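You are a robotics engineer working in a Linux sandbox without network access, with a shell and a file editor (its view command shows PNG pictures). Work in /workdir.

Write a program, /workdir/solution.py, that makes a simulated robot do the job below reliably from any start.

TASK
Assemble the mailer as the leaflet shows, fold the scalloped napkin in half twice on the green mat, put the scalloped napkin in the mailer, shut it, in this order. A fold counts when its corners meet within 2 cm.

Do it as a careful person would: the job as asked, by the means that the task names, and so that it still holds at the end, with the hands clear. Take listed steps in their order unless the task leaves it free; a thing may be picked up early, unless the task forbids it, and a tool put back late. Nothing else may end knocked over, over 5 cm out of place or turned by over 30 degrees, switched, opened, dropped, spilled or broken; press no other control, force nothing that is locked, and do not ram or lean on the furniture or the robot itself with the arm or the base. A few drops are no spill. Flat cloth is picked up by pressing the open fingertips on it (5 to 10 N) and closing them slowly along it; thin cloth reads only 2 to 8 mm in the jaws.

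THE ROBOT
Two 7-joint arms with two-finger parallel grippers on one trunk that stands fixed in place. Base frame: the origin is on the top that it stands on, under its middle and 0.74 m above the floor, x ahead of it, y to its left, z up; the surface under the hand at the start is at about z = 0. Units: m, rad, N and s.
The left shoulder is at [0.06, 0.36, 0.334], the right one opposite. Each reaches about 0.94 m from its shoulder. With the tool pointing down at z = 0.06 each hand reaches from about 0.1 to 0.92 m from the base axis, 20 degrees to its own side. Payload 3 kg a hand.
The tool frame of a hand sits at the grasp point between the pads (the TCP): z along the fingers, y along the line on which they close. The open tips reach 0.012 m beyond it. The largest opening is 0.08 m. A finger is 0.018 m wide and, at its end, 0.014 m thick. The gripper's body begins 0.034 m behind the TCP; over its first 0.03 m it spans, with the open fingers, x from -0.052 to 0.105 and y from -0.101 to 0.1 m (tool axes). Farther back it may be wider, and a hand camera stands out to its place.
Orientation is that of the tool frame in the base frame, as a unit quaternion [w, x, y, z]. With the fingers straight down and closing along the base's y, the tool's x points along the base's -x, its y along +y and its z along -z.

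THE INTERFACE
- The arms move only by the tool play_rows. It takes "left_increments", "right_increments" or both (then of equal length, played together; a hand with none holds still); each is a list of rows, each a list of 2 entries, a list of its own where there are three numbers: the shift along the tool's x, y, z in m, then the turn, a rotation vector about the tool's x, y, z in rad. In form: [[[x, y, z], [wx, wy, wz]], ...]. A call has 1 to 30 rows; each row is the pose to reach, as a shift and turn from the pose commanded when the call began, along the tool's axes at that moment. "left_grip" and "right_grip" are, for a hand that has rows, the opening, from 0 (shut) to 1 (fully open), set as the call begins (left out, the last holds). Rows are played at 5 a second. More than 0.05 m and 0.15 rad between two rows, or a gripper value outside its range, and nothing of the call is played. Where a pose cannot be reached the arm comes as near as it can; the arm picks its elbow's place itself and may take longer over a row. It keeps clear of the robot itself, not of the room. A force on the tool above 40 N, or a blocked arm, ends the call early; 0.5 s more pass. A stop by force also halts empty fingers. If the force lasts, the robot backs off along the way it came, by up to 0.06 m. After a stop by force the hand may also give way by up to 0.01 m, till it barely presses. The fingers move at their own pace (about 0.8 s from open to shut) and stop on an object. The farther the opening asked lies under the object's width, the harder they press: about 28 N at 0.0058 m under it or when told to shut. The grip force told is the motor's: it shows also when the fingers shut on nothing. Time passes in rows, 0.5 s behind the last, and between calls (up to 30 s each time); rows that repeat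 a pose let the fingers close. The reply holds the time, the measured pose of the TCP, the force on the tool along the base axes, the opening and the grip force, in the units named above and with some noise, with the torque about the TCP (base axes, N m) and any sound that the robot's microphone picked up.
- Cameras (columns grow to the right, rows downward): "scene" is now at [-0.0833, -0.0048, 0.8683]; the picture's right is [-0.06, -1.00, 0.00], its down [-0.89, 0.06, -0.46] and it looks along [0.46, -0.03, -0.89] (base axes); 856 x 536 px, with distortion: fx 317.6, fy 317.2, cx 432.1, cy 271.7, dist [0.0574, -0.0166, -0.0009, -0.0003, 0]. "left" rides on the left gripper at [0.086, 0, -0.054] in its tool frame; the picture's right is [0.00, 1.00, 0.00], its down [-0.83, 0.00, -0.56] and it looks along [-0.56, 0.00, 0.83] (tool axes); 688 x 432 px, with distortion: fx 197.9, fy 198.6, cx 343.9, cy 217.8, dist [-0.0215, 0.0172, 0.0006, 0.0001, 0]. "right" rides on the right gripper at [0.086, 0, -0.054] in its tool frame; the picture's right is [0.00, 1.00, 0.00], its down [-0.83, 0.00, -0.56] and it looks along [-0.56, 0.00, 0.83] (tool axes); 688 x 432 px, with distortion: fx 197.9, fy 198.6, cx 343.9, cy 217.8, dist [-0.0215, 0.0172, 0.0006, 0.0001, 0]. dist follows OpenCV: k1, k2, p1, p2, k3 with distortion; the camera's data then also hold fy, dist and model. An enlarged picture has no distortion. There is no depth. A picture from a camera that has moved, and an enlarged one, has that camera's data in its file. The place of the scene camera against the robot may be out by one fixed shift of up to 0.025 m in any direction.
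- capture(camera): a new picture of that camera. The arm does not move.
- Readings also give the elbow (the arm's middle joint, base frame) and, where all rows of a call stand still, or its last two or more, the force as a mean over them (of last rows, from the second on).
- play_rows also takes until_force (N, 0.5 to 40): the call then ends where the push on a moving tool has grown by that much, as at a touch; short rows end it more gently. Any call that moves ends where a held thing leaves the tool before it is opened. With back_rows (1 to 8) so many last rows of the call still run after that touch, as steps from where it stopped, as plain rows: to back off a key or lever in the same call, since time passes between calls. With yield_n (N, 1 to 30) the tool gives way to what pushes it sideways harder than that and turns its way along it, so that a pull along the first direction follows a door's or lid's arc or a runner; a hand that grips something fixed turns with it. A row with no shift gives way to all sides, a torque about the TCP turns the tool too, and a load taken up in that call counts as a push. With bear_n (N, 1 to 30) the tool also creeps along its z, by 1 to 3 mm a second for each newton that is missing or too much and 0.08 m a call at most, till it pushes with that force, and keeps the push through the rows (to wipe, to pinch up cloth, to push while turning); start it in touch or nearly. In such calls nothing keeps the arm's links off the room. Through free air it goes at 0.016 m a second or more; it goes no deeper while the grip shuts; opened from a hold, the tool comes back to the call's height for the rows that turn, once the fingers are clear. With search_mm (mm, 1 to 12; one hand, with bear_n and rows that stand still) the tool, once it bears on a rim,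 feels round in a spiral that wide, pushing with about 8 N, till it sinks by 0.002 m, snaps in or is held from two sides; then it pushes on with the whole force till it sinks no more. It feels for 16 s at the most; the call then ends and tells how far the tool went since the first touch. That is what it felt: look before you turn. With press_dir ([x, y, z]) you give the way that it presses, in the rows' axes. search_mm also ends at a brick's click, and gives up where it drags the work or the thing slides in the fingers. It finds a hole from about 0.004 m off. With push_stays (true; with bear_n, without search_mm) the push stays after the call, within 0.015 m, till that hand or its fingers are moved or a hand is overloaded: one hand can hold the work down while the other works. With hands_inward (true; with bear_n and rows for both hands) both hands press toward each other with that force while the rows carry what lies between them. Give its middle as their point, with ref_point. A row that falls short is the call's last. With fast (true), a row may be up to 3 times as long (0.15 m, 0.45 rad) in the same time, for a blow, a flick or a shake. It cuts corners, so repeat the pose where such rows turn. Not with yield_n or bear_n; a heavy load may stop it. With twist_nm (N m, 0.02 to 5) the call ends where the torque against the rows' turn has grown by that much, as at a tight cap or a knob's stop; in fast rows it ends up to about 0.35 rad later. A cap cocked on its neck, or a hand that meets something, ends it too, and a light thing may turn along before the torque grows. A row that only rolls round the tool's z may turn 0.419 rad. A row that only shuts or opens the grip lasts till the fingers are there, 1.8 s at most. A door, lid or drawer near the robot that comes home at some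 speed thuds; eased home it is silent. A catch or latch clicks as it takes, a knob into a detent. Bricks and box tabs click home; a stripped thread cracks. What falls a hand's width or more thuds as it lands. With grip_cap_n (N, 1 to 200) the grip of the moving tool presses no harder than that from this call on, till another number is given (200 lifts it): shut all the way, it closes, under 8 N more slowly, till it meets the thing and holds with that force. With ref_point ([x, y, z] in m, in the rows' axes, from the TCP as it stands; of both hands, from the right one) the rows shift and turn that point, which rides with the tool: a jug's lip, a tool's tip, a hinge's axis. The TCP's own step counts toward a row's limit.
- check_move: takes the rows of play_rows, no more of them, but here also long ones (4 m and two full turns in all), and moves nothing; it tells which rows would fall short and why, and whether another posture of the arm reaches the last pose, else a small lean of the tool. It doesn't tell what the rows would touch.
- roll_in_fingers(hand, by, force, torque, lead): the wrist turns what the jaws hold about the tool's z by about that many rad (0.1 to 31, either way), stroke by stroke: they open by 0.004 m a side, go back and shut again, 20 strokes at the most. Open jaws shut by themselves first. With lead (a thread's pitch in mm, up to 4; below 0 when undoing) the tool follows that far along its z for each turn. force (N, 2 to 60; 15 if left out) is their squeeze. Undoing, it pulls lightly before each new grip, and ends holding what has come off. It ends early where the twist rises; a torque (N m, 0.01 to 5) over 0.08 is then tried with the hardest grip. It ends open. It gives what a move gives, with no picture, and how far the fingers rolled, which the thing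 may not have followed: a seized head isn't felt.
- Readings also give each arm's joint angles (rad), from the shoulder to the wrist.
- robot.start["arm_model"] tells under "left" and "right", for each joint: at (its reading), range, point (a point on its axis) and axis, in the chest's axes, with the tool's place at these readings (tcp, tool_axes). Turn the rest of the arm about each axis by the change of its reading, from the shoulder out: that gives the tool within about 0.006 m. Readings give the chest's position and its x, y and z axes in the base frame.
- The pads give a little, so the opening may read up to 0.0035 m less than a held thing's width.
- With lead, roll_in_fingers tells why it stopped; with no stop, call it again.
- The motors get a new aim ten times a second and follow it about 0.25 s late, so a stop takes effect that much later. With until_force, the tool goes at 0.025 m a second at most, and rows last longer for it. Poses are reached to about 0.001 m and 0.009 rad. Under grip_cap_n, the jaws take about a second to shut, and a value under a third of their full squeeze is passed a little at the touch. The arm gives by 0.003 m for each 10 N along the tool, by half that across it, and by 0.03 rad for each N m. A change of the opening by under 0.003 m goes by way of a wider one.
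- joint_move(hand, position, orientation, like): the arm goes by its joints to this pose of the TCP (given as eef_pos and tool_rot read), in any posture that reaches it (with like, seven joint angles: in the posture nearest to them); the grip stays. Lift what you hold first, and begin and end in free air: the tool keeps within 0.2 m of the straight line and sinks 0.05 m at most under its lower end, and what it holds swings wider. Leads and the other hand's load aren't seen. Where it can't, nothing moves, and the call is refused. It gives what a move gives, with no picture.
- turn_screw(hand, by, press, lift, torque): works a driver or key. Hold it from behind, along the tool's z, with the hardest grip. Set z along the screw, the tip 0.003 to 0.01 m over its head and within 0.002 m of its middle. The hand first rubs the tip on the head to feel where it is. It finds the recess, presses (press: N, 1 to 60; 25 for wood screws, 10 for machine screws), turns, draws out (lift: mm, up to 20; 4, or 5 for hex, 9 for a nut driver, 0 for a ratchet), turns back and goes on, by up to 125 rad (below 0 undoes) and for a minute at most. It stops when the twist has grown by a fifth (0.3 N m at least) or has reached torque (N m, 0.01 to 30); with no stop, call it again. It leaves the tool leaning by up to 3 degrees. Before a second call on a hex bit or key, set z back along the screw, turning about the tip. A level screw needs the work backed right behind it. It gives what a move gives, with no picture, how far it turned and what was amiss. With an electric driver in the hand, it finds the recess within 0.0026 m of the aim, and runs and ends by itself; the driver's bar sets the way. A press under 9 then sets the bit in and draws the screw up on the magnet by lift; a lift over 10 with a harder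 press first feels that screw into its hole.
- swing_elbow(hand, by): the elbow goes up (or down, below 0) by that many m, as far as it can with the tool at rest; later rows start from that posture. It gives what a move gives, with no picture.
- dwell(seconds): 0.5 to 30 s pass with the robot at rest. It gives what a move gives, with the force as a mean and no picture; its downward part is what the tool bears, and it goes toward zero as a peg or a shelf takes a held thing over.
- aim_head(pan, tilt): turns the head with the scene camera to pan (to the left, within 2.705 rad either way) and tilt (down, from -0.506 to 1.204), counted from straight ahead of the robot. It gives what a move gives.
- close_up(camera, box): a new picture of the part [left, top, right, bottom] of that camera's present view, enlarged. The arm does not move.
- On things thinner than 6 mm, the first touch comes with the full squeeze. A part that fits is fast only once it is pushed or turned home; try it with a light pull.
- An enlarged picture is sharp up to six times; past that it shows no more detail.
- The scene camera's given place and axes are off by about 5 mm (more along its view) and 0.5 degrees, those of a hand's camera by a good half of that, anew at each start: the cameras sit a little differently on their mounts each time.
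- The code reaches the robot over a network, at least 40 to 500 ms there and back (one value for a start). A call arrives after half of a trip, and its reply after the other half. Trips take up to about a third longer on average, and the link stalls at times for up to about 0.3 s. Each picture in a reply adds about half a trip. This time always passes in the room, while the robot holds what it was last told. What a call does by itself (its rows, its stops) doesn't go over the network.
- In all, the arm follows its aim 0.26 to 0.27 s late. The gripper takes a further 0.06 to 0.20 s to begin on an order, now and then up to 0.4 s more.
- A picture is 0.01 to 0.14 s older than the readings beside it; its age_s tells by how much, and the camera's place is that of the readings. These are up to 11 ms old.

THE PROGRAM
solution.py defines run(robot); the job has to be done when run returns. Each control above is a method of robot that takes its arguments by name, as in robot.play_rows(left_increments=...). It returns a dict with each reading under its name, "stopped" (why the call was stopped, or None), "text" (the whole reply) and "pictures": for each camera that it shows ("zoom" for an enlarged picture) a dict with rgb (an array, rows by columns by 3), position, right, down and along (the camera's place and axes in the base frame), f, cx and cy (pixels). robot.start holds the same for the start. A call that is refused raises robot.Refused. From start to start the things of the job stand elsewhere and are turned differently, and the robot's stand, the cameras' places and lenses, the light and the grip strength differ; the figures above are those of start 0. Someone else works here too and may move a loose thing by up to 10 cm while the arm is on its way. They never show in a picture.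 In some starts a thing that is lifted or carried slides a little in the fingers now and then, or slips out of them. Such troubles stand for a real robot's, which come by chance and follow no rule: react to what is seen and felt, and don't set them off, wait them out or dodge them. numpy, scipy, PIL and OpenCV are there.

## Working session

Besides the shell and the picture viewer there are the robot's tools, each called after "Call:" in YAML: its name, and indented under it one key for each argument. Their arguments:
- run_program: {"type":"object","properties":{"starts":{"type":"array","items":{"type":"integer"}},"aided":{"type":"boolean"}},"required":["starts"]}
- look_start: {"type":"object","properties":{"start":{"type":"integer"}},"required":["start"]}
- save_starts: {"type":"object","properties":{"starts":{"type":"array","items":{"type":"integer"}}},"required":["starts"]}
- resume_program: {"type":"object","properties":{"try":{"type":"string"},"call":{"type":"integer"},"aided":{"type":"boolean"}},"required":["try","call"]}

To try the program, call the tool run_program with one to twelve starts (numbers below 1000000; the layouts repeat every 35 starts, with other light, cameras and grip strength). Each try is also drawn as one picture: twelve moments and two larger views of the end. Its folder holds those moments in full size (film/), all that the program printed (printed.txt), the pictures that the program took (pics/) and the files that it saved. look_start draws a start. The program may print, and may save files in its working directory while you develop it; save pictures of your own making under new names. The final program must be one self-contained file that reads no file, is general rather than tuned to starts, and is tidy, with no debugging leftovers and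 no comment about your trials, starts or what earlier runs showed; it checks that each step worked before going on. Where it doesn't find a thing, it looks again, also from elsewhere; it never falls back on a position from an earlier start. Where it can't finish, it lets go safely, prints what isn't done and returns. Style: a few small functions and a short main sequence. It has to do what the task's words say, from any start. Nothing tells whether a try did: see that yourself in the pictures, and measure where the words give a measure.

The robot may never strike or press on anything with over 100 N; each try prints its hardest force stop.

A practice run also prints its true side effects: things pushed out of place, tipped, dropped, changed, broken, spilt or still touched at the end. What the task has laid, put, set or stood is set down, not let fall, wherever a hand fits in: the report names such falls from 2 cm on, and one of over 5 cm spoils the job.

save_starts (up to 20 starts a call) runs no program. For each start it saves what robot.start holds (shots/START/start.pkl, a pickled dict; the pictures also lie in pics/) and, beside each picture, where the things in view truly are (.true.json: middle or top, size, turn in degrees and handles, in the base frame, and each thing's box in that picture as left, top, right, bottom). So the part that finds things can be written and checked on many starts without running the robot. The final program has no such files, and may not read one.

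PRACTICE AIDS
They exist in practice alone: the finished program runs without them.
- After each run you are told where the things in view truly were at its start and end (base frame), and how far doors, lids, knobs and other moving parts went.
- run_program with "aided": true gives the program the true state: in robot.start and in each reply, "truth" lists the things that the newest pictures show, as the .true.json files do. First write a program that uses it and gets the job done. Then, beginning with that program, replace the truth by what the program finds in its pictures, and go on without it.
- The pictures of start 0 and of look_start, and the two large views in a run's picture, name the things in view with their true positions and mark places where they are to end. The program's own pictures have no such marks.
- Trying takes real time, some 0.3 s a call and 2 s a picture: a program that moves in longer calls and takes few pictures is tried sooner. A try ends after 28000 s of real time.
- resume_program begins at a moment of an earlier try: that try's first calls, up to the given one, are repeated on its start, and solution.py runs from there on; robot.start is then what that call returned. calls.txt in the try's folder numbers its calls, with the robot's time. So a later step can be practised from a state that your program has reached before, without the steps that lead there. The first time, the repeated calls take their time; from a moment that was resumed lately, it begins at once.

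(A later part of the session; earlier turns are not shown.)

```bash
cd /workdir && cat src/main.py dev/aid.py dev/c1.py
```

```text
# ---------------------------------------------------------------- the job

ATTEMPTS = 3


def approach(rig, step):
    """Bring the first hand of `step` over its place and look; tells whether the mailer is still where it was."""
    trial = Rehearsal(rig)
    step(trial)
    if trial.holder and trial.holder == rig.holder:
        return True
    if rig.holder:
        let_go(rig)
    hand, balls = swept(rig, step)
    stand_clear(rig, other(hand), balls)
    before, first = rig.box, trial.moments[0][1]
    travel(rig, hand, before @ shift(z=max(0., 0.14 - first[2, 3])) @ first)
    look(rig)
    return np.dot(gap(before, rig.box), (1, 0.15)) < 0.025


def move_box(rig, grip, path):
    def sliding(rig):
        take_front_wall(rig, *grip)
        slide_box(rig, [rig.box @ place for place in relative])
    relative = [np.linalg.inv(rig.box) @ place for place in path]
    if approach(rig, sliding):
        stand_clear(rig, other(grip[0]), np.concatenate([swept(rig, sliding)[1]] + [
            as_balls(card_points(place, rig.folds, 0.06)) for place in path[2::3]]))
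        take_front_wall(rig, *grip)
        slide_box(rig, path)
        look(rig)


def make_room(rig, ways, yaws):
    """Slide the mailer to where one of the `ways` of doing a step has room, and return that way."""
    for _ in range(4):
        way, grip, path = best_place(rig, ways, yaws)
        if not grip or rig.folds['lid'] >= 45:
            break
        move_box(rig, grip, path)
    return way


def place_blank(rig, ways, yaws):
    """The same for the flat blank, which takes both hands."""
    places = np.array([flat(x, rig.mat[1] - y, yaw) for x in np.arange(0.3, 0.5, 0.03)
                       for y in np.arange(0.32, 0.48, 0.03) for yaw in yaws])
    spare = np.max([step_gap(rig, way, places) for way in ways], 0)
    places, enough = places[spare >= spare.max() - 0.005], spare.max() - 0.012
    for _ in range(5):
        here = [step_gap(rig, way, rig.box[None])[0] for way in ways]
        if max(here) > enough:
            break
        order = np.argsort([np.dot(gap(rig.box, place), (1, 0.2)) for place in places])
        grip, path = best_carry(rig, places[order[[0, len(order) // 4, len(order) // 2]]])
        if approach(rig, lambda rig: carry_blank(rig, grip, [rig.box])):
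            carry_blank(rig, grip, path)
            look(rig)
    return ways[np.argmax(here)]


def achieve(rig, what, done, step, yaws, *variants):
    """Do `step` until `done` is seen to hold."""
    ways = [lambda rig, variant=variant: step(rig, *variant) for variant in variants]
    tries = 0
    while not done(rig.folds):
        tries += 1
        if tries > ATTEMPTS:
            raise Failed(what)
        try:
            place = make_room if rig.folds['front'] > 30 else place_blank
            way = place(rig, ways, range(yaws[0], yaws[1] + 1, 10))
            if approach(rig, way):
                way(rig)
            else:
                tries -= 0.7
        except Failed as trouble:
            print('%s: %s' % (what, trouble))
            back_off(rig)
        look(rig)


def back_off(rig):
    """Open the hands where they are and lift them."""
    rig.holder = None
    rig.move({hand: [shift(z=0.003) @ rig.aim[hand]] for hand in HANDS}, grip=dict.fromkeys(HANDS, 0.04), rest=4)
    rig.move({hand: [shift(z=max(0., 0.14 - rig.aim[hand][2, 3])) @ rig.aim[hand]] for hand in HANDS}, speed=0.08)


def assemble(rig):
    achieve(rig, 'raise the front wall', lambda f: f['front'] > 35, raise_front_wall, (150, 220), (180,), (0,))
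    achieve(rig, 'raise the back wall', lambda f: f['back'] > 16, raise_back_wall, (180, 240), ())
    achieve(rig, 'stand the back wall up', lambda f: f['back'] > 66, crease_back_wall, (150, 230),
            *[('right', side, lean) for side in (1, -1) for lean in (1, 18)])
    for hand, side, yaws in (('right', 1, (220, 290)), ('left', -1, (270, 320))):
        achieve(rig, 'fold the ears in', lambda f: min(f['front ear', side], f['back ear', side]) >= SQUARE,
                fold_ears, yaws, (hand, side))
    for hand, side in (('left', -1), ('right', 1)):
        achieve(rig, 'close the side walls', lambda f: side in rig.clicked and f['outer', side] > 75,
                close_side, (240, 310), (hand, side))
    for side, yaws in ((1, (270, 310)), (-1, (120, 170))):
        achieve(rig, 'fold the wings', lambda f: f['wing', side] > 45, fold_wing, yaws,
                ('right', side, 45), ('right', side, 38))
    achieve(rig, 'fold the tuck', lambda f: f['tuck'] > 45, fold_tuck, (120, 300),
            *[('right', side, 15, 180) for side in (1, -1)])


def shut_lid(rig, pitch, lean):
    if rig.folds['lid'] < 45:
        lower_lid(rig, pitch, lean)
        look(rig)
    if rig.folds['lid'] >= 45:
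        tuck_in(rig, 'left', 1)


def rest(rig):
    """Both hands away from the mat and the mailer."""
    things = np.concatenate([as_balls(card_points(rig.box, rig.folds)),
                             [(*rig.mat + (x, y), z, 0.12) for x in (-.1, 0, .1) for y in (-.1, 0, .1) for z in (0, .2)]])
    for hand in HANDS:
        stand_clear(rig, hand, things)


def fold_and_pack(rig):
    rig.keep_off = 0.11
    way = make_room(rig, [lambda rig, side=side: lay_in_box(rig, side) for side in (1, -1)], range(230, 301, 10))
    rig.keep_off = 0.
    let_go(rig)
    rest(rig)
    look(rig)
    fold_by_ridge(rig, see_open_napkin(rig))
    rest(rig)
    fold_over(rig, *see_halved_napkin(rig))
    rest(rig)
    pick_napkin(rig, see_folded_napkin(rig))
    way(rig)
    rig.packed = True
    look(rig)


def shut(rig):
    achieve(rig, 'shut the lid', lambda f: f['lid'] > 84, shut_lid, (260, 290), (62, 45), (68, 45), (66, 52))
    rest(rig)


# ---------------------------------------------------------------- dev aids
import pickle,sys
np.set_printoptions(precision=3,suppress=True,linewidth=200)
MOCK=None
NAME={'front':'front wall','back':'back wall','lid':'lid','tuck':'tuck flap'}
for _s,_n in((1,'right'),(-1,'left')):
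    for _k,_v in(('front ear','front ear'),('back ear','back ear'),('outer','outer wall'),('top','wall top'),('inner','inner wall'),('wing','lid wing')): NAME[_k,_s]=_n+' '+_v
def short(k): return k[0].upper() if isinstance(k,str) else 'rl'[k[1]<0]+k[0][0]
def log(*a): open('log.txt','a').write(' '.join(map(str,a))+'\n')
def caller():
    f=sys._getframe(2)
    while f.f_code.co_name in('play','move','go','set_grip','press','call','grasp','swing_to','travel'): f=f.f_back
    return '%s:%d'%(f.f_code.co_name,f.f_lineno-f.f_code.co_firstlineno)
class Dev(Rig):
    spare=None; errs=False
    def __init__(s,robot):
        s.T={}; s.n=0; s.looks=0; s.shown={}; s.stops=[]; s.note(robot.start); Rig.__init__(s,robot); s.cams=dict(robot.start.get('pictures') or {})
        s.arms={h:Arm(robot.start if 'arm_model' in robot.start else START0,h) for h in HANDS}
    def note(s,r):
        for t in r.get('truth') or []: s.T[t['name']]=dict(t,n=s.n)
    def call(s,name,**k):
        s.n+=1; r=Rig.call(s,name,**k); s.note(r); s.cams.update(r.get('pictures') or {})
        if MOCK: return r
        extra=[l for l in r.get('text','').split('\n') if l and not l.startswith(('clock','left_','right_','chest','head','stops so far','picture','left joints','right joints'))]
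        if r.get('stopped'): s.stops.append('#%d %s'%(s.n,caller()))
        if name not in('capture','close_up'):
            b=[s.arms[h].balls(posture(s,h)) for h in HANDS]; g=apart(b[0][:,8:],b[1][:,:19])[0]; g=min(g,apart(b[0][:,8:19],b[1][:,19:])[0])
            if g<.025: extra.insert(0,'gap%.0f'%(1000*g))
            if s.errs:
              for h in HANDS:
                rows=k.get(h+'_increments'); want=apply(s.aim[h],rows[-1][0]) if rows else vec(*k['position']) if k.get('hand')==h else None
                if want is not None: extra.insert(0,'e'+h[0]+str(np.round(1000*(s.pose(h)[:3,3]-want),1).tolist()).replace(' ',''))
            log('#%d %.0fs'%(s.n,s.now['clock']),caller(),s.changes(),*['%s%s w%.1f'%(h[0].upper(),str(np.round(s.force(h)).astype(int).tolist()).replace(' ',''),1000*s.width(h)) for h in HANDS if np.linalg.norm(s.force(h))>1.5 or h+'_grip' in k],' | '.join(extra)[:150])
        return r
    def changes(s):
        m=s.T.get('mailer'); out=''
        if m:
            cur={'M':(*np.round(np.array(m['centre'])*1000).astype(int).tolist(),int(m['yaw'])%360,m.get('tilt'))}
            cur.update({short(k):int(round(s.T['mailer '+v]['now'])) for k,v in NAME.items() if 'mailer '+v in s.T})
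            for k,v in cur.items():
                if (s.shown.get(k)!=v if k=='M' else abs(s.shown.get(k,0)-v)>1): out+=' %s=%s'%(k,str(v).replace(' ','')); s.shown[k]=v
        return out
    def snap(s,c='scene'): return s.call('capture',camera=c)['pictures'][c]
    def zoom(s,points,c='scene'):
        cam=s.cams.get(c) or s.snap(c)
        P=np.array(points)-cam['position']; z=P@cam['along']; x,y=P@cam['right']/z,P@cam['down']/z; g=1+.05*(x*x+y*y); u=np.c_[cam['cx']+cam['f']*x*g,cam['cy']+cam['f']*y*g]
        H,W=cam['rgb'].shape[:2]
        return s.call('close_up',camera=c,box=[int(x) for x in np.clip(np.r_[u.min(0)-22,u.max(0)+22],0,(W,H,W,H))])['pictures']['zoom']
    def true_state(s,since=-1):
        folds={k:s.T['mailer '+v]['now'] for k,v in NAME.items() if s.T.get('mailer '+v,{'n':-2})['n']>=since}
        m=s.T['mailer']; box=flat(*m['centre'][:2],m['yaw']); P=panel_poses(np.eye(4),{**s.folds,**folds}); A=[(0,0)]; B=[m['centre'][:2]]
        for k in folds:
            t=s.T['mailer '+NAME[k]]; par,cr,way,_=PANELS[k]
            if t['n']>=m['n'] and (par=='base' or k in(('top',1),('top',-1),('inner',1),('inner',-1),'lid','tuck') and abs(t['pivot'][2]-.002)<.0011): A.append(cr); B.append(t['pivot'][:2])
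        A,B=np.array(A,float),np.array(B); a,b=A-A.mean(0),B-B.mean(0)
        if len(A)>2:
            yaw=m['yaw']+np.clip(wrap(np.degrees(np.arctan2((a[:,0]*b[:,1]-a[:,1]*b[:,0]).sum(),(a*b).sum()))-m['yaw']),-.5,.5); box=flat(*m['centre'][:2],yaw)
        return box,folds
    def setup(s):
        if 'green mat' not in s.T or 'mailer leaflet' not in s.T or 'mailer' not in s.T: s.snap()
        s.mat=vec(*s.T['green mat']['top'][:2]); l=s.T.get('mailer leaflet',{'centre':[s.mat[0]+.265,s.mat[1]-.02]})['centre']; s.leaflet=(l[0]-.097,l[1]-.215)
        s.box,f=s.true_state(); s.folds.update(f)
        if MOCK:
            def extra(m,w,h,b):
                P=as_balls(card_points(s.box,s.folds,.06))
                if len(P) and not w.startswith(('slide_box','crease_back','raise_back')): m.log(w,h[0]+' card',apart(b[:13],P)+.01)
            MOCK.extra=extra
def aided_look(rig):
    if isinstance(rig,Rehearsal): return
    if MOCK: MOCK.t+=1.8; return
    n=rig.n+1; pics={'scene':rig.zoom(card_points(rig.box,rig.folds))}; pics.update({h:rig.snap(h) for h in HANDS})
    box,folds=rig.true_state(n)
    for p in pics.values(): p['rgb']=cv2.imencode('.jpg',p['rgb'],[1,96])[1]
    rig.looks+=1
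    pickle.dump(dict(pics=pics,where=sys._getframe(1).f_code.co_name,step=getattr(rig,'step',''),n=n,now={k:v for k,v in rig.now.items() if k not in('pictures','truth')},guess=(rig.box,dict(rig.folds)),truth=(box,folds),T=rig.T,holder=rig.holder,mat=rig.mat,
        arm={k:rig.robot.start.get(k,START0[k]) for k in START0}),open('look%03d.pkl'%rig.looks,'wb'))
    far,turn=gap(rig.box,box); log('   look %d moved %.0fmm %.1fdeg'%(rig.looks,far*1000,np.degrees(turn)),rig.changes())
    rig.box=box; rig.folds.update(folds)
    if rig.holder:
        held=np.linalg.inv(box)@rig.aim[rig.holder[0]]; rig.held=shift(z=rig.held[2,3]-held[2,3])@held
look=aided_look
def corners(rig,tag):
    if MOCK: return np.array([(*rig.mat+p,0) for p in {'open':((-.13,.12),(-.13,-.12),(.12,-.12),(.12,.12)),'half':((.09,.12),(.09,-.12),(.09,-.12),(.09,.12))}.get(tag,[(.09,-.13)]*4)])
    pic=rig.zoom([(*rig.mat+(x,y),0) for x in(-.14,.14) for y in(-.14,.14)]); t=rig.T['scalloped napkin']; C=np.array(t['own_corners'])
    pic['rgb']=cv2.imencode('.jpg',pic['rgb'],[1,96])[1]; pickle.dump(dict(pic=pic,T=rig.T),open('nap_%s_%d.pkl'%(tag,rig.n),'wb'))
    if tag!='open': print('#%d'%rig.n,tag,str(np.round((C-[*rig.mat,0])*1000).astype(int).tolist()).replace(' ',''),'span %.0f'%(1000*np.linalg.norm(C[:,None]-C,axis=2).max()))
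    return C
def see_open_napkin(rig):
    C=corners(rig,'open'); return flat(*rig.T['scalloped napkin']['centre'][:2],heading(C[2]+C[3]-C[0]-C[1]))
def see_halved_napkin(rig):
    C=corners(rig,'half'); return C[[0,3]].mean(0),C[[1,2]].mean(0)
def see_folded_napkin(rig):
    C=corners(rig,'quarter'); return flat(*C[[1,2]].mean(0)[:2],0)
_travel=travel
def travel(rig,hand,goal,grip=None):
    rig.spare=1; _travel(rig,hand,goal,grip)
    if not isinstance(rig,Rehearsal) and rig.spare<0.012: (print if MOCK else log)('     route spare %s %.3f'%(hand,rig.spare),sys._getframe(1).f_code.co_name,goal[:3,3])
_best_place=best_place
def best_place(rig,ways,yaws):
    way,grip,path=_best_place(rig,ways,yaws); (print if MOCK else log)('==',rig.step,way.__defaults__[0],np.array(rig.spare),grip,[(*np.round(t[:2,3]-[0,rig.mat[1]],2).tolist(),round(heading(t[:,0])%360)) for t in path[-1:]]); return way,grip,path
_achieve=achieve
def achieve(rig,what,done,step,yaws,*variants):
    rig.step=step.__name__; tries=[]
    def counted(r,*a):
        if not isinstance(r,Rehearsal): tries.append(r.n); log('-- %s%s at call %d'%(rig.step,a,r.n))
        return step(r,*a)
    try: _achieve(rig,what,done,counted,yaws,*variants)
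    finally:
        if not MOCK: print(rig.step[:12]+str(tries).replace(' ',''),end=' ')
    rig.step='pack'
def guarded(f):
    def g(robot):
        r=Dev(robot); r.step=''
        try: f(r)
        except Failed as e: print('\nFAILED',e)
        print('stops',*r.stops)
    return g
START0={'arm_model': {'left': {'at': [0.21607, -0.05044, 0.10263, 2.11569, 0.00576, 1.076, 0.31625], 'range': [[-2.86234, 2.86234], [-1.72788, 1.72788], [-2.86234, 2.86234], [0.10472, 3.03687], [-2.86234, 2.86234], [-0.57596, 3.12414], [-3.64774, 2.07694]], 'point': [[0.06, 0.36, 0.0], [0.06, 0.36, 0.0], [0.0445, 0.3634, 0.3156], [0.1227, 0.3376, 0.3198], [0.481, 0.22, 0.2101], [0.481, 0.22, 0.2101], [0.5647, 0.1927, 0.1031]], 'axis': [[0.0, 0.0, -1.0], [0.2143, 0.9768, 0.0], [0.0492, -0.0108, -0.9987], [0.3132, 0.9497, 0.0052], [-0.8366, 0.2733, 0.4748], [0.3106, 0.9506, 0.0001], [-0.0001, -0.0001, 1.0]], 'slides': [False, False, False, False, False, False, False], 'tcp': [0.5647, 0.1927, 0.0031], 'tool_axes': [[-1.0, -0.0004, -0.0001], [-0.0004, 1.0, 0.0001], [0.0001, 0.0001, -1.0]]}, 'right': {'at': [0.08412, -0.47927, 0.14434, 2.53457, 0.07522, 1.08333, 0.17663], 'range': [[-2.86234, 2.86234], [-1.72788, 1.72788], [-2.86234, 2.86234], [0.10472, 3.03687], [-2.86234, 2.86234], [-0.57596, 3.12414], [-3.64774, 2.07694]], 'point': [[0.06, -0.36, 0.0], [0.06, -0.36, 0.0], [-0.0852, -0.3722, 0.2804], [-0.014, -0.3543, 0.3181], [0.3568, -0.2817, 0.2109], [0.3568, -0.2817, 0.2109], [0.4434, -0.2662, 0.1039]], 'axis': [[0.0, 0.0, 1.0], [-0.084, 0.9965, 0.0], [-0.4594, -0.0387, 0.8874], [-0.2103, 0.9754, -0.0663], [0.8697, 0.1556, -0.4685], [-0.1761, 0.9844, 0.0], [-0.0001, 0.0, -1.0]], 'slides': [False, False, False, False, False, False, False], 'tcp': [0.4434, -0.2662, 0.0039], 'tool_axes': [[-1.0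, -0.0004, 0.0001], [-0.0004, 1.0, 0.0], [-0.0001, 0.0, -1.0]]}}, 'chest position': [0.0, -0.0001, 0.334]}

def survey(rig):
    rig.go('left',shift(-.04,0,.05)@rig.aim['left'])
    look(rig)
    target=apply(rig.box,(0,.03,0))
    for hand,sides in(('right',((260,240,280),(110,130,90))),('left',((200,180,220),(50,70,30)))):
        stand_clear(rig,other(hand),np.array([(*target[:2],z,.2) for z in(.1,.3,.5)]))
        for facings in sides:
            go_to_view(rig,hand,target,facings); look(rig)
@guarded
def run(r):
    r.setup(); survey(r); assemble(r); print(); fold_and_pack(r); corners(r,'packed'); shut(r); look(r); print(r.changes())
```

```bash
cd /workdir && cat src/box.py
```

```text
# ---------------------------------------------------------------- assembling the mailer

SQUARE = 82          # a fold counts as square from this angle on


def sweep(start, end, step=6):
    return np.linspace(start, end, int(abs(end - start) / step) + 2)


def hold_down(rig, hand, touching, newtons=14, opening=0.08):
    travel(rig, hand, shift(z=0.015) @ touching, opening)
    rig.press(hand, touching, newtons)


def hold_side(rig, hand, side, lean=0):
    """Press on a flat side wall; a hand that leans out has its camera outside."""
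    touching = tool((0.185, -0.005, CARD), 0 if lean else 180, lean, 0, (HALF, 0, 0))
    hold_down(rig, hand, rig.box @ mirror(touching, side))


def let_up(rig, hand, height=0.06):
    rig.go(hand, shift(z=0.008) @ rig.aim[hand], speed=0.03)
    rig.go(hand, shift(z=height) @ rig.aim[hand])


def take_front_wall(rig, hand='left', side=-1):
    """Grip the front wall upright near its end on `side`, leaning out of the other hand's way."""
    def at(y, z):
        return shift(y=y) @ spin(ACROSS, 5, (0, -WALL_Y, 0)) @ mirror(tool((0.066, -WALL_Y, z), 0, 15, 0), side)
    if rig.holder == (hand, side):
        return
    early, low = -0.01 * (rig.folds['front'] < 70), 0.032 if rig.packed else 0.018
    travel(rig, hand, rig.box @ at(early, 0.065), grip=0.08 if early else 0.03)
    rig.go(hand, rig.box @ at(early, 0.011 if early else low), speed=0.08)
    if early:
        rig.go(hand, rig.box @ at(0, 0.011), grip=0.06, speed=0.02)
        rig.go(hand, rig.aim[hand], grip=0.03, rest=1)
        rig.go(hand, rig.box @ at(0, low + 0.002), grip=0, speed=0.01)
        rig.go(hand, rig.box @ at(0, low), speed=0.01)
    rig.grasp(hand, 'the front wall')
    rig.holder, rig.held, rig.folds['front'] = (hand, side), at(0, low), 85


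def hold_front_wall(rig, hand, side, newtons=10):
    take_front_wall(rig, hand, side)
    rig.go(hand, shift(z=-0.0004 * newtons) @ rig.box @ rig.held, speed=0.01)


def let_go(rig):
    if rig.holder:
        hand, rig.holder = rig.holder[0], None
        rig.go(hand, rig.box @ rig.held, speed=0.02)
        rig.folds['front'] = 86 if max(rig.folds['outer', 1], rig.folds['outer', -1]) > 45 else 52
        release(rig, hand, 0.08 if rig.folds['front'] < 70 else 0.03)


def release(rig, hand, opening=0.08, back=0.05):
    rig.set_grip(hand, opening)
    rig.go(hand, rig.aim[hand] @ shift(z=-back), speed=0.1)


def slide_box(rig, path):
    rig.go(rig.holder[0], *[place @ rig.held for place in [rig.box] + path], speed=0.08, rate=0.5, rest=1)
    rig.box = path[-1]


def edge_grips():
    """Pairs of hand poses in which the flat blank is clamped between the shut fingers, by opposite edges."""
    pairs = [[(x, y, 0), (-x, y, 180)] for x, y in ((.1255, .245), (.177, .105), (.177, -.105), (.1985, 0))]
    pairs += [[(x, .13, 90), (x, -.13, 270)] for x in (.137, -.137)]
    return [{hand: tool((x, y, 0.001), out + 90 - 90 * sign, point=(-sign * HALF, 0, 0))
             for hand, (x, y, out), sign in zip(HANDS, pair[::order], signs)}
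            for pair in pairs for order in (1, -1) for signs in ((1, 1), (1, -1), (-1, 1), (-1, -1))]


def carry_blank(rig, grip, path):
    outward = (grip['left'] - grip['right'])[:3, 3]
    outward /= np.linalg.norm(outward)

    def hands(places, out, z=0.):
        return {hand: [place @ shift(*side * out * outward + z * UP) @ grip[hand] for place in places]
                for hand, side in zip(HANDS, (1, -1))}
    for hand, (pose,) in hands([rig.box], 0.01, 0.02).items():
        travel(rig, hand, pose, grip=0)
    rig.move(hands([rig.box], 0.01, 0.003), speed=0.05, rest=2)
    for hand in HANDS:
        rig.settle(hand)
    rig.move(hands([rig.box], 0.01), speed=0.02)
    for out in np.arange(0, -0.0035, -0.0006):
        rig.move(hands([rig.box], out), speed=0.015, rest=2)
        if (rig.force('left') - rig.force('right')) @ rig.box[:3, :3] @ outward > 5:
            break
    rig.move(hands([rig.box] + path, out), speed=0.05, rate=0.2, rest=1)
    rig.box = path[-1]
    rig.move(hands([rig.box], 0.008), speed=0.02)
    rig.move(hands([rig.box], 0.008, 0.05))


def edge_pose(first, second, lean=0., overlap=0.):
    """Open fingers at a flap's edge (frame: y into the flap); each is given as (advance, height)."""
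    (y1, z1), (y2, z2) = first, second
    span = 0.08 + THICK
    return (shift(0, (y1 + y2) / 2, (z1 + z2) / 2 + 0.07 * abs(z1 - z2))
            @ spin(UP, np.degrees((y1 - y2) / span))
            @ spin((0, -1, 0), np.degrees((z1 - z2) / span))
            @ tool((0, 0, 0), -90, lean, -90, (-HALF, 0, -overlap)))


def walk_edge_up(rig, hand, edge, push=6, low=0.0014, high=0.015):
    """Get the edge of a flat flap onto the faces of the fingers; returns the edge frame as felt.

    One finger lifts the edge by friction, the other stays low and takes it over.
    """
    start = edge @ edge_pose((-0.004, low), (-0.008, low))
    travel(rig, hand, shift(z=0.02) @ start, grip=0.08)
    rig.go(hand, shift(z=0.003) @ start, speed=0.05, rest=2)
    rig.settle(hand)
    rig.go(hand, start, speed=0.02)
    edge, inward = edge @ shift(y=-0.004), edge[:3, 1]
    leaning = [((0, z), (0, z), lean, (z - 0.002 - 2 * HALF * sin(lean)) / cos(lean))
               for lean, z in zip((8, 16, 24, 32), np.linspace(high, 0.018, 4))]
    for steps, rest in (([((0, low), (-0.004, low))], 8),
                        ([((0, high), (-0.004, low)), ((0, high), (0, low)), ((-0.004, high), (0, low))], 1),
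                        ([((-0.004, 0.002), (0, 0.002)), ((0, 0.002), (0, 0.002))] + leaning, 1)):
        poses = [edge @ edge_pose(*step) for step in steps]
        rig.go(hand, *poses, speed=0.006, rate=0.2 if len(steps) > 3 else 0.08, rest=rest, bear_n=push,
               press_dir=(rig.aim[hand][:3, :3].T @ inward).tolist())
        edge = edge @ shift(y=(rig.aim[hand] - poses[-1])[:3, 3] @ inward)
    return edge


def raise_front_wall(rig, facing=180):
    hold_down(rig, 'right', rig.box @ tool((0, 0.04, CARD + 0.0533 * sin(5.5)), facing, 5.5, 90), 18)
    edge = walk_edge_up(rig, 'left', rig.box @ flat(0, -WALL_Y - WALL, 0))
    arc = [(WALL * (1 - cos(t)) + 0.003, 0.012 + WALL * sin(t)) for t in (10, 18, 26, 35, 50, 70, 90)]
    rig.go('left', *[edge @ edge_pose(p, p, 35, 0.007) for p in arc], speed=0.02, rate=0.3, rest=2)
    rig.go('left', shift(*-0.045 * edge[:3, 1]) @ rig.aim['left'], speed=0.04)
    rig.folds['front'] = 48
    let_up(rig, 'right')


def lid_arc(box, start, end):
    """Poses of a hand behind the lid that take it from one slope to another."""
    poses = []
    for slope in sweep(start, end):
        r = LID_REACH - np.interp(slope, (15, 30, 60, 112, 135, 155), (0.004, 0.01, 0.02, 0.03, 0.11, 0.14))
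        lean = np.interp(slope, (15, 45, 100, 130, 155), (5, 12, 20, 20, 15))
        poses.append(box @ tool((0, WALL_Y + r * cos(slope), r * sin(slope)), 90, lean, 90, (-HALF, 0, 0)))
    return poses


def raise_back_wall(rig, x=0.07, lean=12, angle=58):
    """Break the back crease by swinging the base up round it."""
    def swung(start, end):
        return [rig.box @ shift(0, 2 * WALL_Y - 0.171 * cos(t) - 0.002 * (1 - sin(t)), 0.171 * sin(t)) @ rig.held
                for t in sweep(start, end)]
    take_front_wall(rig)
    hold_down(rig, 'right', rig.box @ tool((x, 0.11, CARD), 90, lean, 90, (HALF, 0, 0)), 15, 0)
    rig.go('left', *swung(0, angle), speed=0.08, rest=1)
    rig.call('dwell', seconds=3)
    rig.go('left', *swung(angle, 34), speed=0.1)
    rig.go('right', shift(z=0.008) @ rig.aim['right'], speed=0.03)
    rig.go('right', rig.box @ shift(0.03, 0.03, 0.12) @ np.linalg.inv(rig.box) @ rig.aim['right'])
    rig.go('left', *swung(34, 0), speed=0.1, rest=1, folding={'back': 26})


def crease_back_wall(rig, hand, side, lean, angle=145):
    hold_side(rig, other(hand), side, lean)
    start = rig.folds['back'] - 11
    travel(rig, hand, lid_arc(rig.box, start, start)[0], grip=0.05)
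    rig.go(hand, *lid_arc(rig.box, start, angle), speed=0.12, rest=1, folding={'back': angle})
    rig.call('dwell', seconds=4)
    rig.go(hand, *lid_arc(rig.box, angle, 65), speed=0.12, rest=1, folding={'back': 78, 'lid': 8})
    let_up(rig, other(hand))


def fold_ear(rig, hand, side, end):
    """Fold an ear of the front (`end` -1) or back (1) wall far enough that it stays square."""
    name = 'back ear' if end > 0 else 'front ear'
    wall = panel_poses(np.eye(4), rig.folds)[name.split()[0]]

    def pusher(t, clear=0.):
        ear = wall @ spin((0, -1, 0), t, (0.095, 0, CARD / 2))
        normal = -ear[:3, 2]
        if end > 0:
            pose, along = tool((0, 0, 0), np.interp(t, (10, 110, 150), (0, -75, -95)), 12, -65), 0.068
        else:
            pose, along = tool((0, 0, 0), 0, 10, 40), 0.05
        corners = [pose[:3, :3] @ (x, y * (THICK + 0.25 * z), -z) for x in (-HALF, HALF) for y in (-1, 1)
                   for z in (0, 0.018)]
        stand_off = CARD / 2 + clear - min(corner @ normal for corner in corners)
        at = apply(ear, (0.095 + np.interp(t, (0, 140), (along, 0.043)), end * (WALL_Y + 0.018), CARD / 2))
        return rig.box @ mirror(shift(*at + stand_off * normal) @ pose, side)
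    first, last = rig.folds[name, side], 161 if end > 0 else 157
    start = pusher(first - 3, 0.008)
    travel(rig, hand, shift(*0.025 * side * (end > 0) * rig.box[:3, 0]) @ start, grip=0)
    rig.go(hand, start, *[pusher(t) for t in sweep(first, last, 10)], speed=0.06, rest=1)
    rig.call('dwell', seconds=3)
    rig.go(hand, *[pusher(t) for t in sweep(last, 80, 10)], speed=0.08)
    rig.go(hand, shift(*0.02 * side * (end > 0) * rig.box[:3, 0] + 0.05 * UP) @ rig.aim[hand])
    rig.folds[name, side] = 90


def fold_ears(rig, hand, side):
    hold_front_wall(rig, other(hand), -side)
    for end, name in ((-1, 'front ear'), (1, 'back ear')):
        if rig.folds[name, side] < SQUARE:
            fold_ear(rig, hand, side, end)


def close_side(rig, hand, side):
    """Stand a side wall up, roll its inner wall over the ears and pinch the tabs home."""
    def pusher(x, z, lean, across):
        """The point of the finger ends that lies `across` from the hand's middle, inward, is at (x, z)."""
        return rig.box @ mirror(tool((x, -0.046, z), -90, lean, 0, (0, across, 0)), side)

    def on_arc(t, opening=0.):
        r = np.interp(t, (7, 40), (0.087, 0.083))
        return pusher(0.098 + r * cos(t), CARD / 2 + r * sin(t), 20, opening / 2 + THICK)

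    def on_inner_wall(bend, along):
        x = 0.098 - 0.0067 * sin(bend / 2) - along * sin(bend) + CARD / 2 * cos(bend)
        z = 0.0498 + 0.0067 * cos(bend / 2) + along * cos(bend) + CARD / 2 * sin(bend)
        return pusher(x, z, 20, wide / 2 + THICK)
    holder, wide = other(hand), 0.05
    hold_front_wall(rig, holder, -side)
    held, pressing = rig.box @ rig.held, rig.aim[holder]
    far = 0.098 if rig.folds['outer', -side] > 45 else 0.2
    roll = spin(rig.box[:3, 1], -side * np.degrees(0.048 / (0.2 + far)), apply(rig.box, (-side * far, 0, 0)))
    travel(rig, hand, shift(*0.035 * side * rig.box[:3, 0] + 0.004 * UP) @ on_arc(7), grip=0)
    rig.go(holder, held, roll @ held, speed=0.04, rate=0.15, rest=1)
    rig.go(hand, on_arc(7), speed=0.04, rest=1)
    rig.go(holder, held, pressing, speed=0.02, rate=0.1, rest=1)
    rig.go(hand, *[on_arc(t) for t in sweep(7, 52)], speed=0.04, rest=1)
    rig.go(hand, *[on_arc(t, wide) for t in sweep(66, 88)], grip=wide, speed=0.04, rest=1)
    rig.go(hand, *[on_inner_wall(t, 0.026 + t / 7000) for t in sweep(10, 70, 10)], speed=0.03, rest=1)
    rig.go(hand, pusher(0.119, 0.038, 20, -wide / 2), speed=0.02)
    rig.go(hand, pusher(0.102, 0.036, 10, -0.018), pusher(0.083, 0.033, 0, 0), grip=0.036, speed=0.02)
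    for z in (0.033, 0.018, 0.013, 0.02, 0.016):
        rig.go(hand, pusher(0.088, z, 0, 0), pusher(0.0935, z, 0, 0), speed=0.025)
        rig.set_grip(hand, 0, rest=3)
        home = rig.width(hand) < 0.0115 and click_home(rig, hand)
        rig.go(hand, pusher(0.0935, z, 0, 0), grip=0.027, grip_cap_n=200, rest=2, speed=0.025)
        if home:
            break
    rig.go(hand, pusher(0.0935, 0.075, 0, 0), speed=0.1)
    if home:
        rig.clicked.add(side)
    rig.folds.update({(name, side): angle for name, angle in (
        ('outer', 89.5), ('top', 79), ('inner', 100), ('front ear', 90), ('back ear', 90))})
    rig.folds['back'] = 86


def click_home(rig, hand):
    """With a side wall pinched lightly, draw its inner layer down till the tabs are heard."""
    rig.go(hand, rig.aim[hand], grip=0, grip_cap_n=12, rest=2)
    for _ in range(3):
        if rig.heard('click') or rig.force(hand)[2] > 28:
            break
        rig.go(hand, shift(z=-0.004) @ rig.aim[hand], speed=0.01, rest=1)
    return rig.heard('click')


# ---------------------------------------------------------------- the lid
# Lid frame: origin on its hinge, z along it, y out of its top; its tilt is 0 upright and 90 shut.

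LID = 0.1697


def lid_frame(tilt):
    return shift(0, 0.089, 0.0495) @ spin(ACROSS, tilt)


def lid_tilt(rig):
    return rig.folds['back'] + rig.folds['lid'] - 90


def fold_wing(rig, hand, side, lean=45, facing=0, angle=105):
    def gripping(t, back=0.):
        pose = spin(UP, -t, (0.087, 0, 0)) @ tool((0.104, 0, 0.132), facing, lean, 0) @ shift(z=-back)
        return rig.box @ lid_frame(lid_tilt(rig)) @ mirror(pose, side)
    hold_front_wall(rig, other(hand), -side)
    travel(rig, hand, gripping(0, 0.045), grip=0.05)
    rig.go(hand, gripping(0), speed=0.08)
    rig.grasp(hand, 'a flap of the lid')
    rig.go(hand, *[gripping(t) for t in sweep(0, angle, 8)], rest=1, folding={('wing', side): angle})
    rig.call('dwell', seconds=3)
    rig.go(hand, *[gripping(t) for t in sweep(angle, 60, 8)], folding={('wing', side): 60})
    release(rig, hand, 0.03, 0.045)


def fold_tuck(rig, hand, side, lean=0, facing=0, angle=100):
    def gripping(t, back=0.):
        pose = spin(ACROSS, t, (0, 0, LID)) @ tool((0.03, 0, LID + 0.011), facing, lean, 0) @ shift(z=-back)
        return rig.box @ lid_frame(lid_tilt(rig)) @ mirror(pose, side)
    hold_front_wall(rig, other(hand), -side)
    travel(rig, hand, gripping(0, 0.045), grip=0.06)
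    rig.go(hand, gripping(0), speed=0.08)
    rig.grasp(hand, 'a flap of the lid')
    rig.go(hand, *[gripping(t) for t in sweep(0, angle, 8)], rest=1, folding={'tuck': angle})
    rig.call('dwell', seconds=3)
    rig.go(hand, *[gripping(t) for t in sweep(angle, 58, 8)], folding={'tuck': 58})
    release(rig, hand, 0.03, 0.045)


def lower_lid(rig, pitch=55, lean=45, end=78, stay=63):
    """Clamp the wings in with both hands and bring the lid down till the side walls hold them."""
    def clamps(tilt, out=0., sink=0.):
        pose = (shift(0.085 + out, -0.002, 0.135 - sink) @ spin(UP, -6) @ spin(ACROSS, -pitch)
                @ tool((0, 0, 0), 0, lean, 0, (-HALF, 0, 0)))
        return {hand: rig.box @ lid_frame(tilt) @ mirror(pose, side) for hand, side in zip(HANDS, (-1, 1))}

    def both(stages, **options):
        rig.move({hand: [stage[hand] for stage in stages] for hand in HANDS}, **options)
    start = lid_tilt(rig)
    for hand in HANDS:
        travel(rig, hand, clamps(start, 0.04)[hand], grip=0)
    both([clamps(start, 0.02), clamps(start)], speed=0.02, rest=1, folding={('wing', 1): 90, ('wing', -1): 90})
    both([clamps(t, 0, np.interp(t, (start, start + 5, 45), (0, 0.002, 0.001))) for t in sweep(start, end, 4)],
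         speed=0.05, rest=1, folding={'lid': end + 4})
    rig.call('dwell', seconds=5)
    both([clamps(t) for t in sweep(end, stay, 4)], speed=0.05, rest=1, folding={'lid': stay})
    both([clamps(stay, 0.015)], speed=0.02)
    both([clamps(stay, 0.04), clamps(20, 0.04)], speed=0.12)


def tuck_in(rig, hand, side, stop_lean=30, stop_nod=18, lean=21):
    """With the other hand as a stop behind the mailer, curl the tuck in behind the front wall and press the lid shut."""
    def curling(tilt, out=0.):
        pose = tool((0.012, -0.166 - out, -0.018), 180, 32, -90, (0, -0.02, 0), lean)
        return rig.box @ lid_frame(tilt) @ mirror(spin(ACROSS, -90) @ pose, side)

    def on_lid(z):
        return rig.box @ mirror(tool((0.005, -0.07, z), 180, 0, 0, (HALF, 0.0266, 0), lean), side)
    stop = rig.box @ mirror(tool((0.02, 0.092, 0.029), 90, stop_lean, 0, (-HALF, 0, 0), stop_nod), side)
    travel(rig, other(hand), shift(*0.012 * rig.box[:3, 1]) @ stop, grip=0.04)
    rig.go(other(hand), stop, speed=0.03)
    travel(rig, hand, curling(50, 0.022), grip=0.04)
    rig.go(hand, *[curling(t, 0.022) for t in sweep(50, 68)], speed=0.05, rest=1, folding={'lid': 72})
    rig.go(hand, curling(68), speed=0.03, rest=1, folding={'tuck': 102})
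    rig.go(hand, *[curling(t) for t in sweep(68, 80, 3)], speed=0.02, rest=1, folding={'lid': 84})
    rig.go(hand, curling(80, 0.015), on_lid(0.11), speed=0.05)
    rig.go(hand, on_lid(0.06), speed=0.04)
    rig.press(hand, on_lid(0.0511), 8)
    rig.call('dwell', seconds=4)
    let_up(rig, hand)
    rig.go(other(hand), shift(*0.015 * rig.box[:3, 1]) @ stop, speed=0.05)
    rig.folds.update(lid=90, tuck=90)
```

```bash
cd /workdir && cat src/see.py
```

```text
# ---------------------------------------------------------------- pictures

CAMERAS = ('scene',) + HANDS


def camera_doubt():
    """How sure each camera's given shift and turn are, as an information matrix."""
    return np.diag(np.repeat([0.015, 0.009, 0.003, 0.005, 0.003, 0.005], 3) ** -2.)


def nudge(twist):
    pose = shift(*twist[:3])
    pose[:3, :3] = Rotation.from_rotvec(twist[3:]).as_matrix()
    return pose


class View:
    """A picture without distortion, and what it tells of card (1), no card (-1) or an arm in the way (0)."""

    def __init__(self, rig, camera, picture):
        self.rig, self.index = rig, CAMERAS.index(camera)
        self.f, self.middle = picture['f'], vec(picture['cx'], picture['cy'])
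        self.mount = shift(*picture['position'])
        self.mount[:3, :3] = Rotation.from_matrix(np.c_[picture['right'], picture['down'], picture['along']]).as_matrix()
        rgb = np.float32(picture['rgb'])
        if 'dist' in picture:
            lens = [np.array([[self.f, 0, picture['cx']], [0, fy, picture['cy']], [0, 0, 1]])
                    for fy in (picture['fy'], self.f)]
            rgb = cv2.undistort(rgb, lens[0], vec(*picture['dist']), None, lens[1])
        self.rgb, self.size = cv2.GaussianBlur(rgb, (0, 0), 0.7), vec(*rgb.shape[1::-1])
        red, green, blue = np.moveaxis(np.log(self.rgb + 4), 2, 0)
        self.pink, self.light = red - 1.8 * green + 0.8 * blue, green
        self.free = self.clear_of_arms() & (rgb.sum(2) > 0)
        self.wood = (red - blue > 0.32) & (self.pink < 0.15)
        card = np.clip((self.pink - 0.2) / 0.1, -1, 1)
        self.card = np.where(self.free | self.wood, card, np.maximum(card, 0))

    @property
    def pose(self):
        return self.mount @ nudge(self.rig.skew[self.index])

    def project(self, points):
        """Pixels and depths of points."""
        pose = self.pose
        local = (points - pose[:3, 3]) @ pose[:3, :3]
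        return self.middle + self.f * local[..., :2] / np.maximum(local[..., 2:], 1e-3), local[..., 2]

    def rays(self, pixels):
        return np.c_[(pixels - self.middle) / self.f, np.ones(len(pixels))] @ self.pose[:3, :3].T

    def grid(self, step):
        return np.mgrid[step / 2:self.size[1]:step, step / 2:self.size[0]:step][::-1].transpose(1, 2, 0)

    def sample(self, image, pixels):
        return cv2.remap(np.float32(image), np.float32(pixels), None, cv2.INTER_LINEAR)

    def clear_of_arms(self):
        grid = self.grid(8)
        rays = self.rays(grid.reshape(-1, 2))
        balls = np.concatenate([self.rig.arms[hand].balls(posture(self.rig, hand))[0, :8 if i == self.index else None]
                                for i, hand in enumerate(HANDS, 1)])
        to_balls = balls[:, :3] - self.pose[:3, 3]
        along = np.maximum(0, rays @ to_balls.T) / np.linalg.norm(rays, axis=1, keepdims=True)
        free = ((to_balls ** 2).sum(1) - along ** 2 > (balls[:, 3] + 0.03) ** 2).all(1).reshape(grid.shape[:2])
        if self.index:
            free &= grid[..., 1] < 0.58 * self.size[1]
        return cv2.resize(np.uint8(free), np.int32(self.size), interpolation=cv2.INTER_NEAREST) > 0


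def take_view(rig, camera, points=None):
    """A new picture; that of the scene camera is enlarged round `points`, if they are given."""
    if points is None:
        picture = rig.call('capture', camera=camera)['pictures'][camera]
    else:
        wide = rig.overview
        local = (points - wide['position']) @ np.c_[wide['right'], wide['down'], wide['along']]
        lens = np.array([[wide['f'], 0, wide['cx']], [0, wide['fy'], wide['cy']], [0, 0, 1]])
        pixels = cv2.projectPoints(local, np.zeros(3), np.zeros(3), lens, vec(*wide['dist']))[0][:, 0]
        box = np.clip(np.r_[pixels.min(0) - 22, pixels.max(0) + 22], 0, 2 * wide['rgb'].shape[1::-1])
        picture = rig.call('close_up', camera=camera, box=np.int32(box).tolist())['pictures']['zoom']
    return View(rig, camera, picture)


# ---------------------------------------------------------------- seeing the mailer

NAMES = list(PANELS)
BEND = 0.0012         # radius of a crease
BLOOM = 0.6           # pixels by which the card's colour spreads in a picture


def panel_map():
    """Which panel lies at each millimetre of the flat blank; -1 where there is no card."""
    found = np.full((500, 420), -1, np.int32)
    for index, (*_, outline) in enumerate(PANELS.values()):
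        cv2.fillPoly(found, [np.int32(16 * (1000 * np.array(outline) + (210, 145)))], index, shift=4)
    return found


def rim_points():
    """Points along the rims of all panels, the way out of the card at each, and its panel."""
    rows = []
    for index, (*_, outline) in enumerate(PANELS.values()):
        outline = np.array(outline)
        for a, b in zip(outline, np.roll(outline, -1, 0)):
            count = int(np.linalg.norm(b - a) / 0.009)
            out = (b - a)[::-1] * (1, -1) / np.linalg.norm(b - a)
            out *= np.sign(out @ (a - outline.mean(0)))
            rows += [(*a + (b - a) * (k + 0.5) / count, *out, index) for k in range(count)]
    rows = np.array(rows)
    return rows[:, :2], rows[:, 2:4], rows[:, 4].astype(int)


def carried_by(crease):
    """The panels that turn with a crease."""
    return [crease] + [name for child in NAMES if PANELS[child][0] == crease for name in carried_by(child)]


PANEL_MAP = panel_map()
RIM, RIM_OUT, RIM_PANEL = rim_points()
RIM_CREASE = PANEL_MAP[tuple(np.int32(1000 * RIM + 1.3 * RIM_OUT + (210.5, 145.5)).T[::-1])] >= 0
TURNS_WITH = np.array([[name in carried_by(crease) for crease in NAMES[1:]] for name in NAMES])


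def cast(eye, rays, poses, names=NAMES):
    """How far along each ray the first of the panels `names` lies."""
    depth = np.full(len(rays), np.inf)
    for name in names:
        start, way = (eye - poses[name][:3, 3]) @ poses[name][:3, :3], rays @ poses[name][:3, :3]
        far = (np.clip(start[2], 0, CARD) - start[2]) / (way[:, 2] + 1e-9)
        u, v = (np.clip(1000 * (start[i] + far * way[:, i]) + at, 0, end).astype(int)
                for i, at, end in ((0, 210.5, 419), (1, 145.5, 499)))
        met = (PANEL_MAP[v, u] == NAMES.index(name)) & (far > 0) & (far < depth)
        depth[met] = far[met]
    return depth


def visible_rim(view, poses, names):
    """Rim points of the panels `names` that stand out in a view.

    Returns their places, panels, pixels, outward normals in the picture, the size of a pixel there,
    and whether they stand against other card.
    """
    chosen = np.isin(RIM_PANEL, [NAMES.index(name) for name in names])
    panel, eye = RIM_PANEL[chosen], view.pose[:3, 3]
    frames = np.array([poses[name] for name in NAMES])[panel, :3]
    face = CARD * np.where(RIM_CREASE[chosen], 0.5, ((eye - frames[..., 3]) * frames[..., 2]).sum(1) > 0)
    points = np.einsum('nij,nj->ni', frames, np.c_[RIM[chosen], face, np.ones(len(face))])
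    pixels, depth = view.project(points)
    outward, onward = (view.project(points + 1e-4 * np.einsum('nij,nj->ni', frames[..., :2], way))[0] - pixels
                       for way in (RIM_OUT[chosen], RIM_OUT[chosen, ::-1] * (1, -1)))
    normal = onward[:, ::-1] * (1, -1) / (np.linalg.norm(onward, axis=1, keepdims=True) + 1e-12)
    normal *= np.sign((normal * outward).sum(1))[:, None]
    pixel = np.maximum(depth, 0.01) / view.f
    pixels += (RIM_CREASE[chosen] * BEND / pixel)[:, None] * normal
    probe = np.maximum(3, 0.003 / pixel)[:, None] * normal
    probes = np.concatenate([pixels + times * probe for times in (-1, 0, 1, 2)])
    inner, rim, near, far = cast(eye, view.rays(probes), poses).reshape(4, -1)
    good = ((depth > 0.03) & (rim > depth - 0.004) & (inner < 9) & (np.minimum(near, far) > depth + 0.012)
            & ((near < 9) == (far < 9)) & (abs(pixels - view.size / 2) < view.size / 2 - 12).all(1))
    return [some[good] for some in (points, panel, pixels, normal, pixel, near < 9)]


def edge_offsets(view, pixels, normal, step, against):
    """Pixels by which the edges lie beyond where they are expected: nan where none shows, inf where one may be hidden."""
    across = pixels[:, None] + (step[:, None] * np.arange(-9, 10))[..., None] * normal[:, None]
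    card, pink, light, free = (view.sample(image, across) for image in (view.card, view.pink, view.light, view.free))
    inside, beyond = np.minimum(card[:, :-6], card[:, 1:-5]), np.maximum(card[:, 5:-1], card[:, 6:])
    linear = pink * np.exp(light)
    fading = (linear[:, 2:-4] - linear[:, 4:-2]) / (linear[:, 1:-5].clip(1) + 1)
    contrast = (3 * abs(light[:, 2:-4] - light[:, 4:-2]) + 1.5 * abs(fading)).clip(0, 1.5)
    strength = np.where(against[:, None], (inside > 0) * (free[:, 6:] + card[:, 6:] > 0.9) * (contrast + 0.15),
                        np.minimum(inside, -beyond).clip(0, 0.6) + 0.5 * fading.clip(0, 1))
    best = np.argmax(strength - 0.02 * abs(np.arange(-6, 7)), 1)[:, None]
    window = np.take_along_axis(linear, best + np.arange(7), 1)
    share = (window[:, 1:6] - window[:, 6:]) / (window[:, :1] - window[:, 6:]).clip(1)
    offset = step * (best[:, 0] - 6 + ~against * (share.clip(-0.1, 1.1).sum(1) - 2.5)) - BLOOM * ~against
    hidden = (card[:, 6:13] == 0).any(1) | ((free[:, 6:13] < 1) & (card[:, 6:13] > -0.5) & (card[:, 6:13] < 0.5)).any(1)
    return np.where(np.take_along_axis(strength, best, 1)[:, 0] > 0.6, offset, np.where(hidden, np.inf, np.nan))


def find_edges(view, poses, reach, names=NAMES):
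    """Look across the rims of the card, up to `reach` either way, for their edges in a view.

    Returns the rim points, their panels, the direction in which each was sought, how far off it was found
    (nan if not at all), how exact that is, and whether it stands against other card.
    """
    points, panel, pixels, normal, pixel, against = visible_rim(view, poses, names)
    offset = edge_offsets(view, pixels, normal, np.maximum(1, reach / 6 / pixel), against) if len(pixel) else pixel
    way = np.c_[normal, -(normal * (pixels - view.middle)).sum(1) / view.f] @ view.pose[:3, :3].T
    noise = np.hypot(0.5 * pixel, np.where(against, 0.0018, 0.0006))
    return [some[~np.isinf(offset)] for some in (points, panel, way, offset * pixel, noise, against)]


def locked(rig, crease):
    """Whether side walls that have clicked home hold this crease."""
    if crease in ('front', 'back'):
        return len(rig.clicked) == 2
    return crease[1] in rig.clicked and crease[0] != 'wing'


class Sighting:
    """The mailer's pose and creases, and the cameras' errors, brought to agree with the edges in some views."""

    def __init__(self, rig, views, box, folds, reaches=(0.008, 0.005, 0.003)):
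        skew, angles = rig.skew, vec(*[folds[name] for name in NAMES[1:]])
        stiff = (abs(angles) < 4) | [locked(rig, name) for name in NAMES[1:]]
        loose = np.r_[.02, .02, .0004, .004, .004, .1, np.where(stiff, 0.012, 0.08)]
        prior, state = block_diag(np.diag(loose ** -2), rig.sure), np.zeros(len(loose) + 18)
        self.box, self.folds = box, folds
        for reach in reaches:
            poses = panel_poses(self.box, self.folds)
            slopes, offset, noise, weight, panel, against = map(np.concatenate, zip(*[
                self.measure(view, poses, reach) for view in views]))
            change = np.zeros(len(state))
            for scale in np.linspace(reach / 0.001, 1.5, 4):
                misfit = (offset - slopes @ change) / noise
                trust = weight / noise ** 2 / (1 + (misfit / scale) ** 2) ** 2
                sure = prior + (slopes.T * trust) @ slopes
                change = np.linalg.solve(sure, slopes.T @ (trust * offset) - prior @ state)
            state += change
            self.box, self.folds = box @ nudge(state[:6]), dict(zip(NAMES[1:], angles + np.degrees(state[6:-18])))
            self.skew = rig.skew = skew + state[-18:].reshape(3, 6)
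        rig.skew, self.box = skew, flat(*self.box[:2, 3], heading(self.box[:, 0]))
        doubt, found = np.linalg.inv(sure), (weight > 0) & (abs(misfit) < 3)
        self.sure, spread = np.linalg.inv(doubt[-18:, -18:]), np.sqrt(np.diag(doubt))
        self.doubt = np.linalg.norm(spread[[0, 1, 5]] * (1, 1, 0.15))
        self.share = found[~against].sum() / ((~against).sum() + 3)
        self.found, self.missed = (dict(zip(NAMES[1:], TURNS_WITH[panel[some]].sum(0))) for some in (found, ~found))
        self.score = 2 * found.sum() - len(found)

    def measure(self, view, poses, reach):
        points, panel, way, offset, noise, against = find_edges(view, poses, reach)
        pivots = np.array([apply(poses[name], (*PANELS[name][1], CARD / 2)) for name in NAMES[1:]])
        axes = np.array([poses[name][:3, :2] @ (PANELS[name][2][1], -PANELS[name][2][0]) for name in NAMES[1:]])

        def rigid(pose):
            return np.c_[way @ pose[:3, :3], np.cross(points - pose[:3, 3], way) @ pose[:3, :3]]
        turning = np.einsum('nki,ni->nk', np.cross(axes, points[:, None] - pivots), way) * TURNS_WITH[panel]
        slopes = np.c_[rigid(self.box), turning, -np.kron(np.eye(3)[view.index], rigid(view.pose))]
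        found = np.isfinite(offset)
        return slopes, np.nan_to_num(offset), noise, found / (2 + found.sum() / 40), panel, against


def search_place(views, box, folds, far, turn):
    """The place within `far` and `turn` of `box` at which the card covers most pink."""
    points, random = card_points(np.eye(4), folds), np.random.default_rng(0)
    points = points[::2]
    best, size = vec(*box[:2, 3], heading(box[:, 0])), vec(far, far, turn)
    count = int(np.clip(far ** 2 * turn * 1500, 300, 12000))
    while size[0] > 0.003:
        x, y, yaw = (best + size * np.r_[np.zeros((1, 3)), random.uniform(-1, 1, (count, 3))]).T[..., None]
        placed = np.stack(np.broadcast_arrays(x + cos(yaw) * points[:, 0] - sin(yaw) * points[:, 1],
                                              y + sin(yaw) * points[:, 0] + cos(yaw) * points[:, 1], points[:, 2]), -1)
        cover = sum(view.sample(view.card, view.project(placed)[0].clip(-9, 9999)).sum(1) for view in views)
        best = np.c_[x, y, yaw][np.argmax(cover)]
        size, count = np.minimum(size / 2, (0.04, 0.04, 12)), 300
    return flat(*best)


def search_crease(views, box, folds, crease):
    """The angle of one crease that accounts best for the pink areas and the edges in the views."""
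    moving = carried_by(crease)
    angles = np.r_[folds[crease], np.arange(0, 112, 3)]
    options = [panel_poses(box, {**folds, crease: angle}) for angle in angles]
    score = -0.01 * abs(angles - folds[crease])
    for view in views:
        eye, pixels = view.pose[:3, 3], view.grid(6)
        card, rays = view.sample(view.card, pixels).ravel(), view.rays(pixels.reshape(-1, 2))
        open_ = (card != 0) & np.isinf(cast(eye, rays, options[0], [name for name in NAMES if name not in moving]))
        for i, poses in enumerate(options):
            depth = cast(eye, rays[open_], poses, moving)
            score[i] += 1e4 * (card[open_] * (6 * np.nan_to_num(depth, posinf=0) / view.f) ** 2).sum()
            offset = find_edges(view, poses, 0.003, moving)[3]
            score[i] += 0.3 * np.where(np.isnan(offset), -0.5, 1 - (offset / 0.006) ** 2).clip(-0.5).sum()
    return angles[np.argmax(score)]


def refold(rig, views, seen, creases):
    """Try other angles for `creases`, and for those whose rims do not show where they should."""
    for crease in NAMES[1:]:
        if not locked(rig, crease) and (crease in creases or seen.missed[crease] > 2 + 0.5 * seen.found[crease]):
            angle = search_crease(views, seen.box, seen.folds, crease)
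            if abs(angle - seen.folds[crease]) > 2:
                again = Sighting(rig, views, seen.box, {**seen.folds, crease: angle})
                if again.score > seen.score + 4 and again.found[crease] > 0.7 * again.missed[crease]:
                    seen = again
    return seen


def sight(rig, views, creases):
    """Find the mailer in the views, ever farther from where and how it is expected."""
    best = refold(rig, views, Sighting(rig, views, rig.box, rig.folds), creases)
    for far, turn in ((0.02, 6), (0.05, 12), (0.12, 25), (0.25, 180)):
        if best.share > 0.72:
            break
        for folds in (rig.folds, rig.seen)[:1 + bool(creases)]:
            seen = Sighting(rig, views, search_place(views, rig.box, folds, far, turn), folds)
            if seen.share > 0.3:
                best = max(best, refold(rig, views, seen, creases), key=lambda seen: seen.score)
    return best
```

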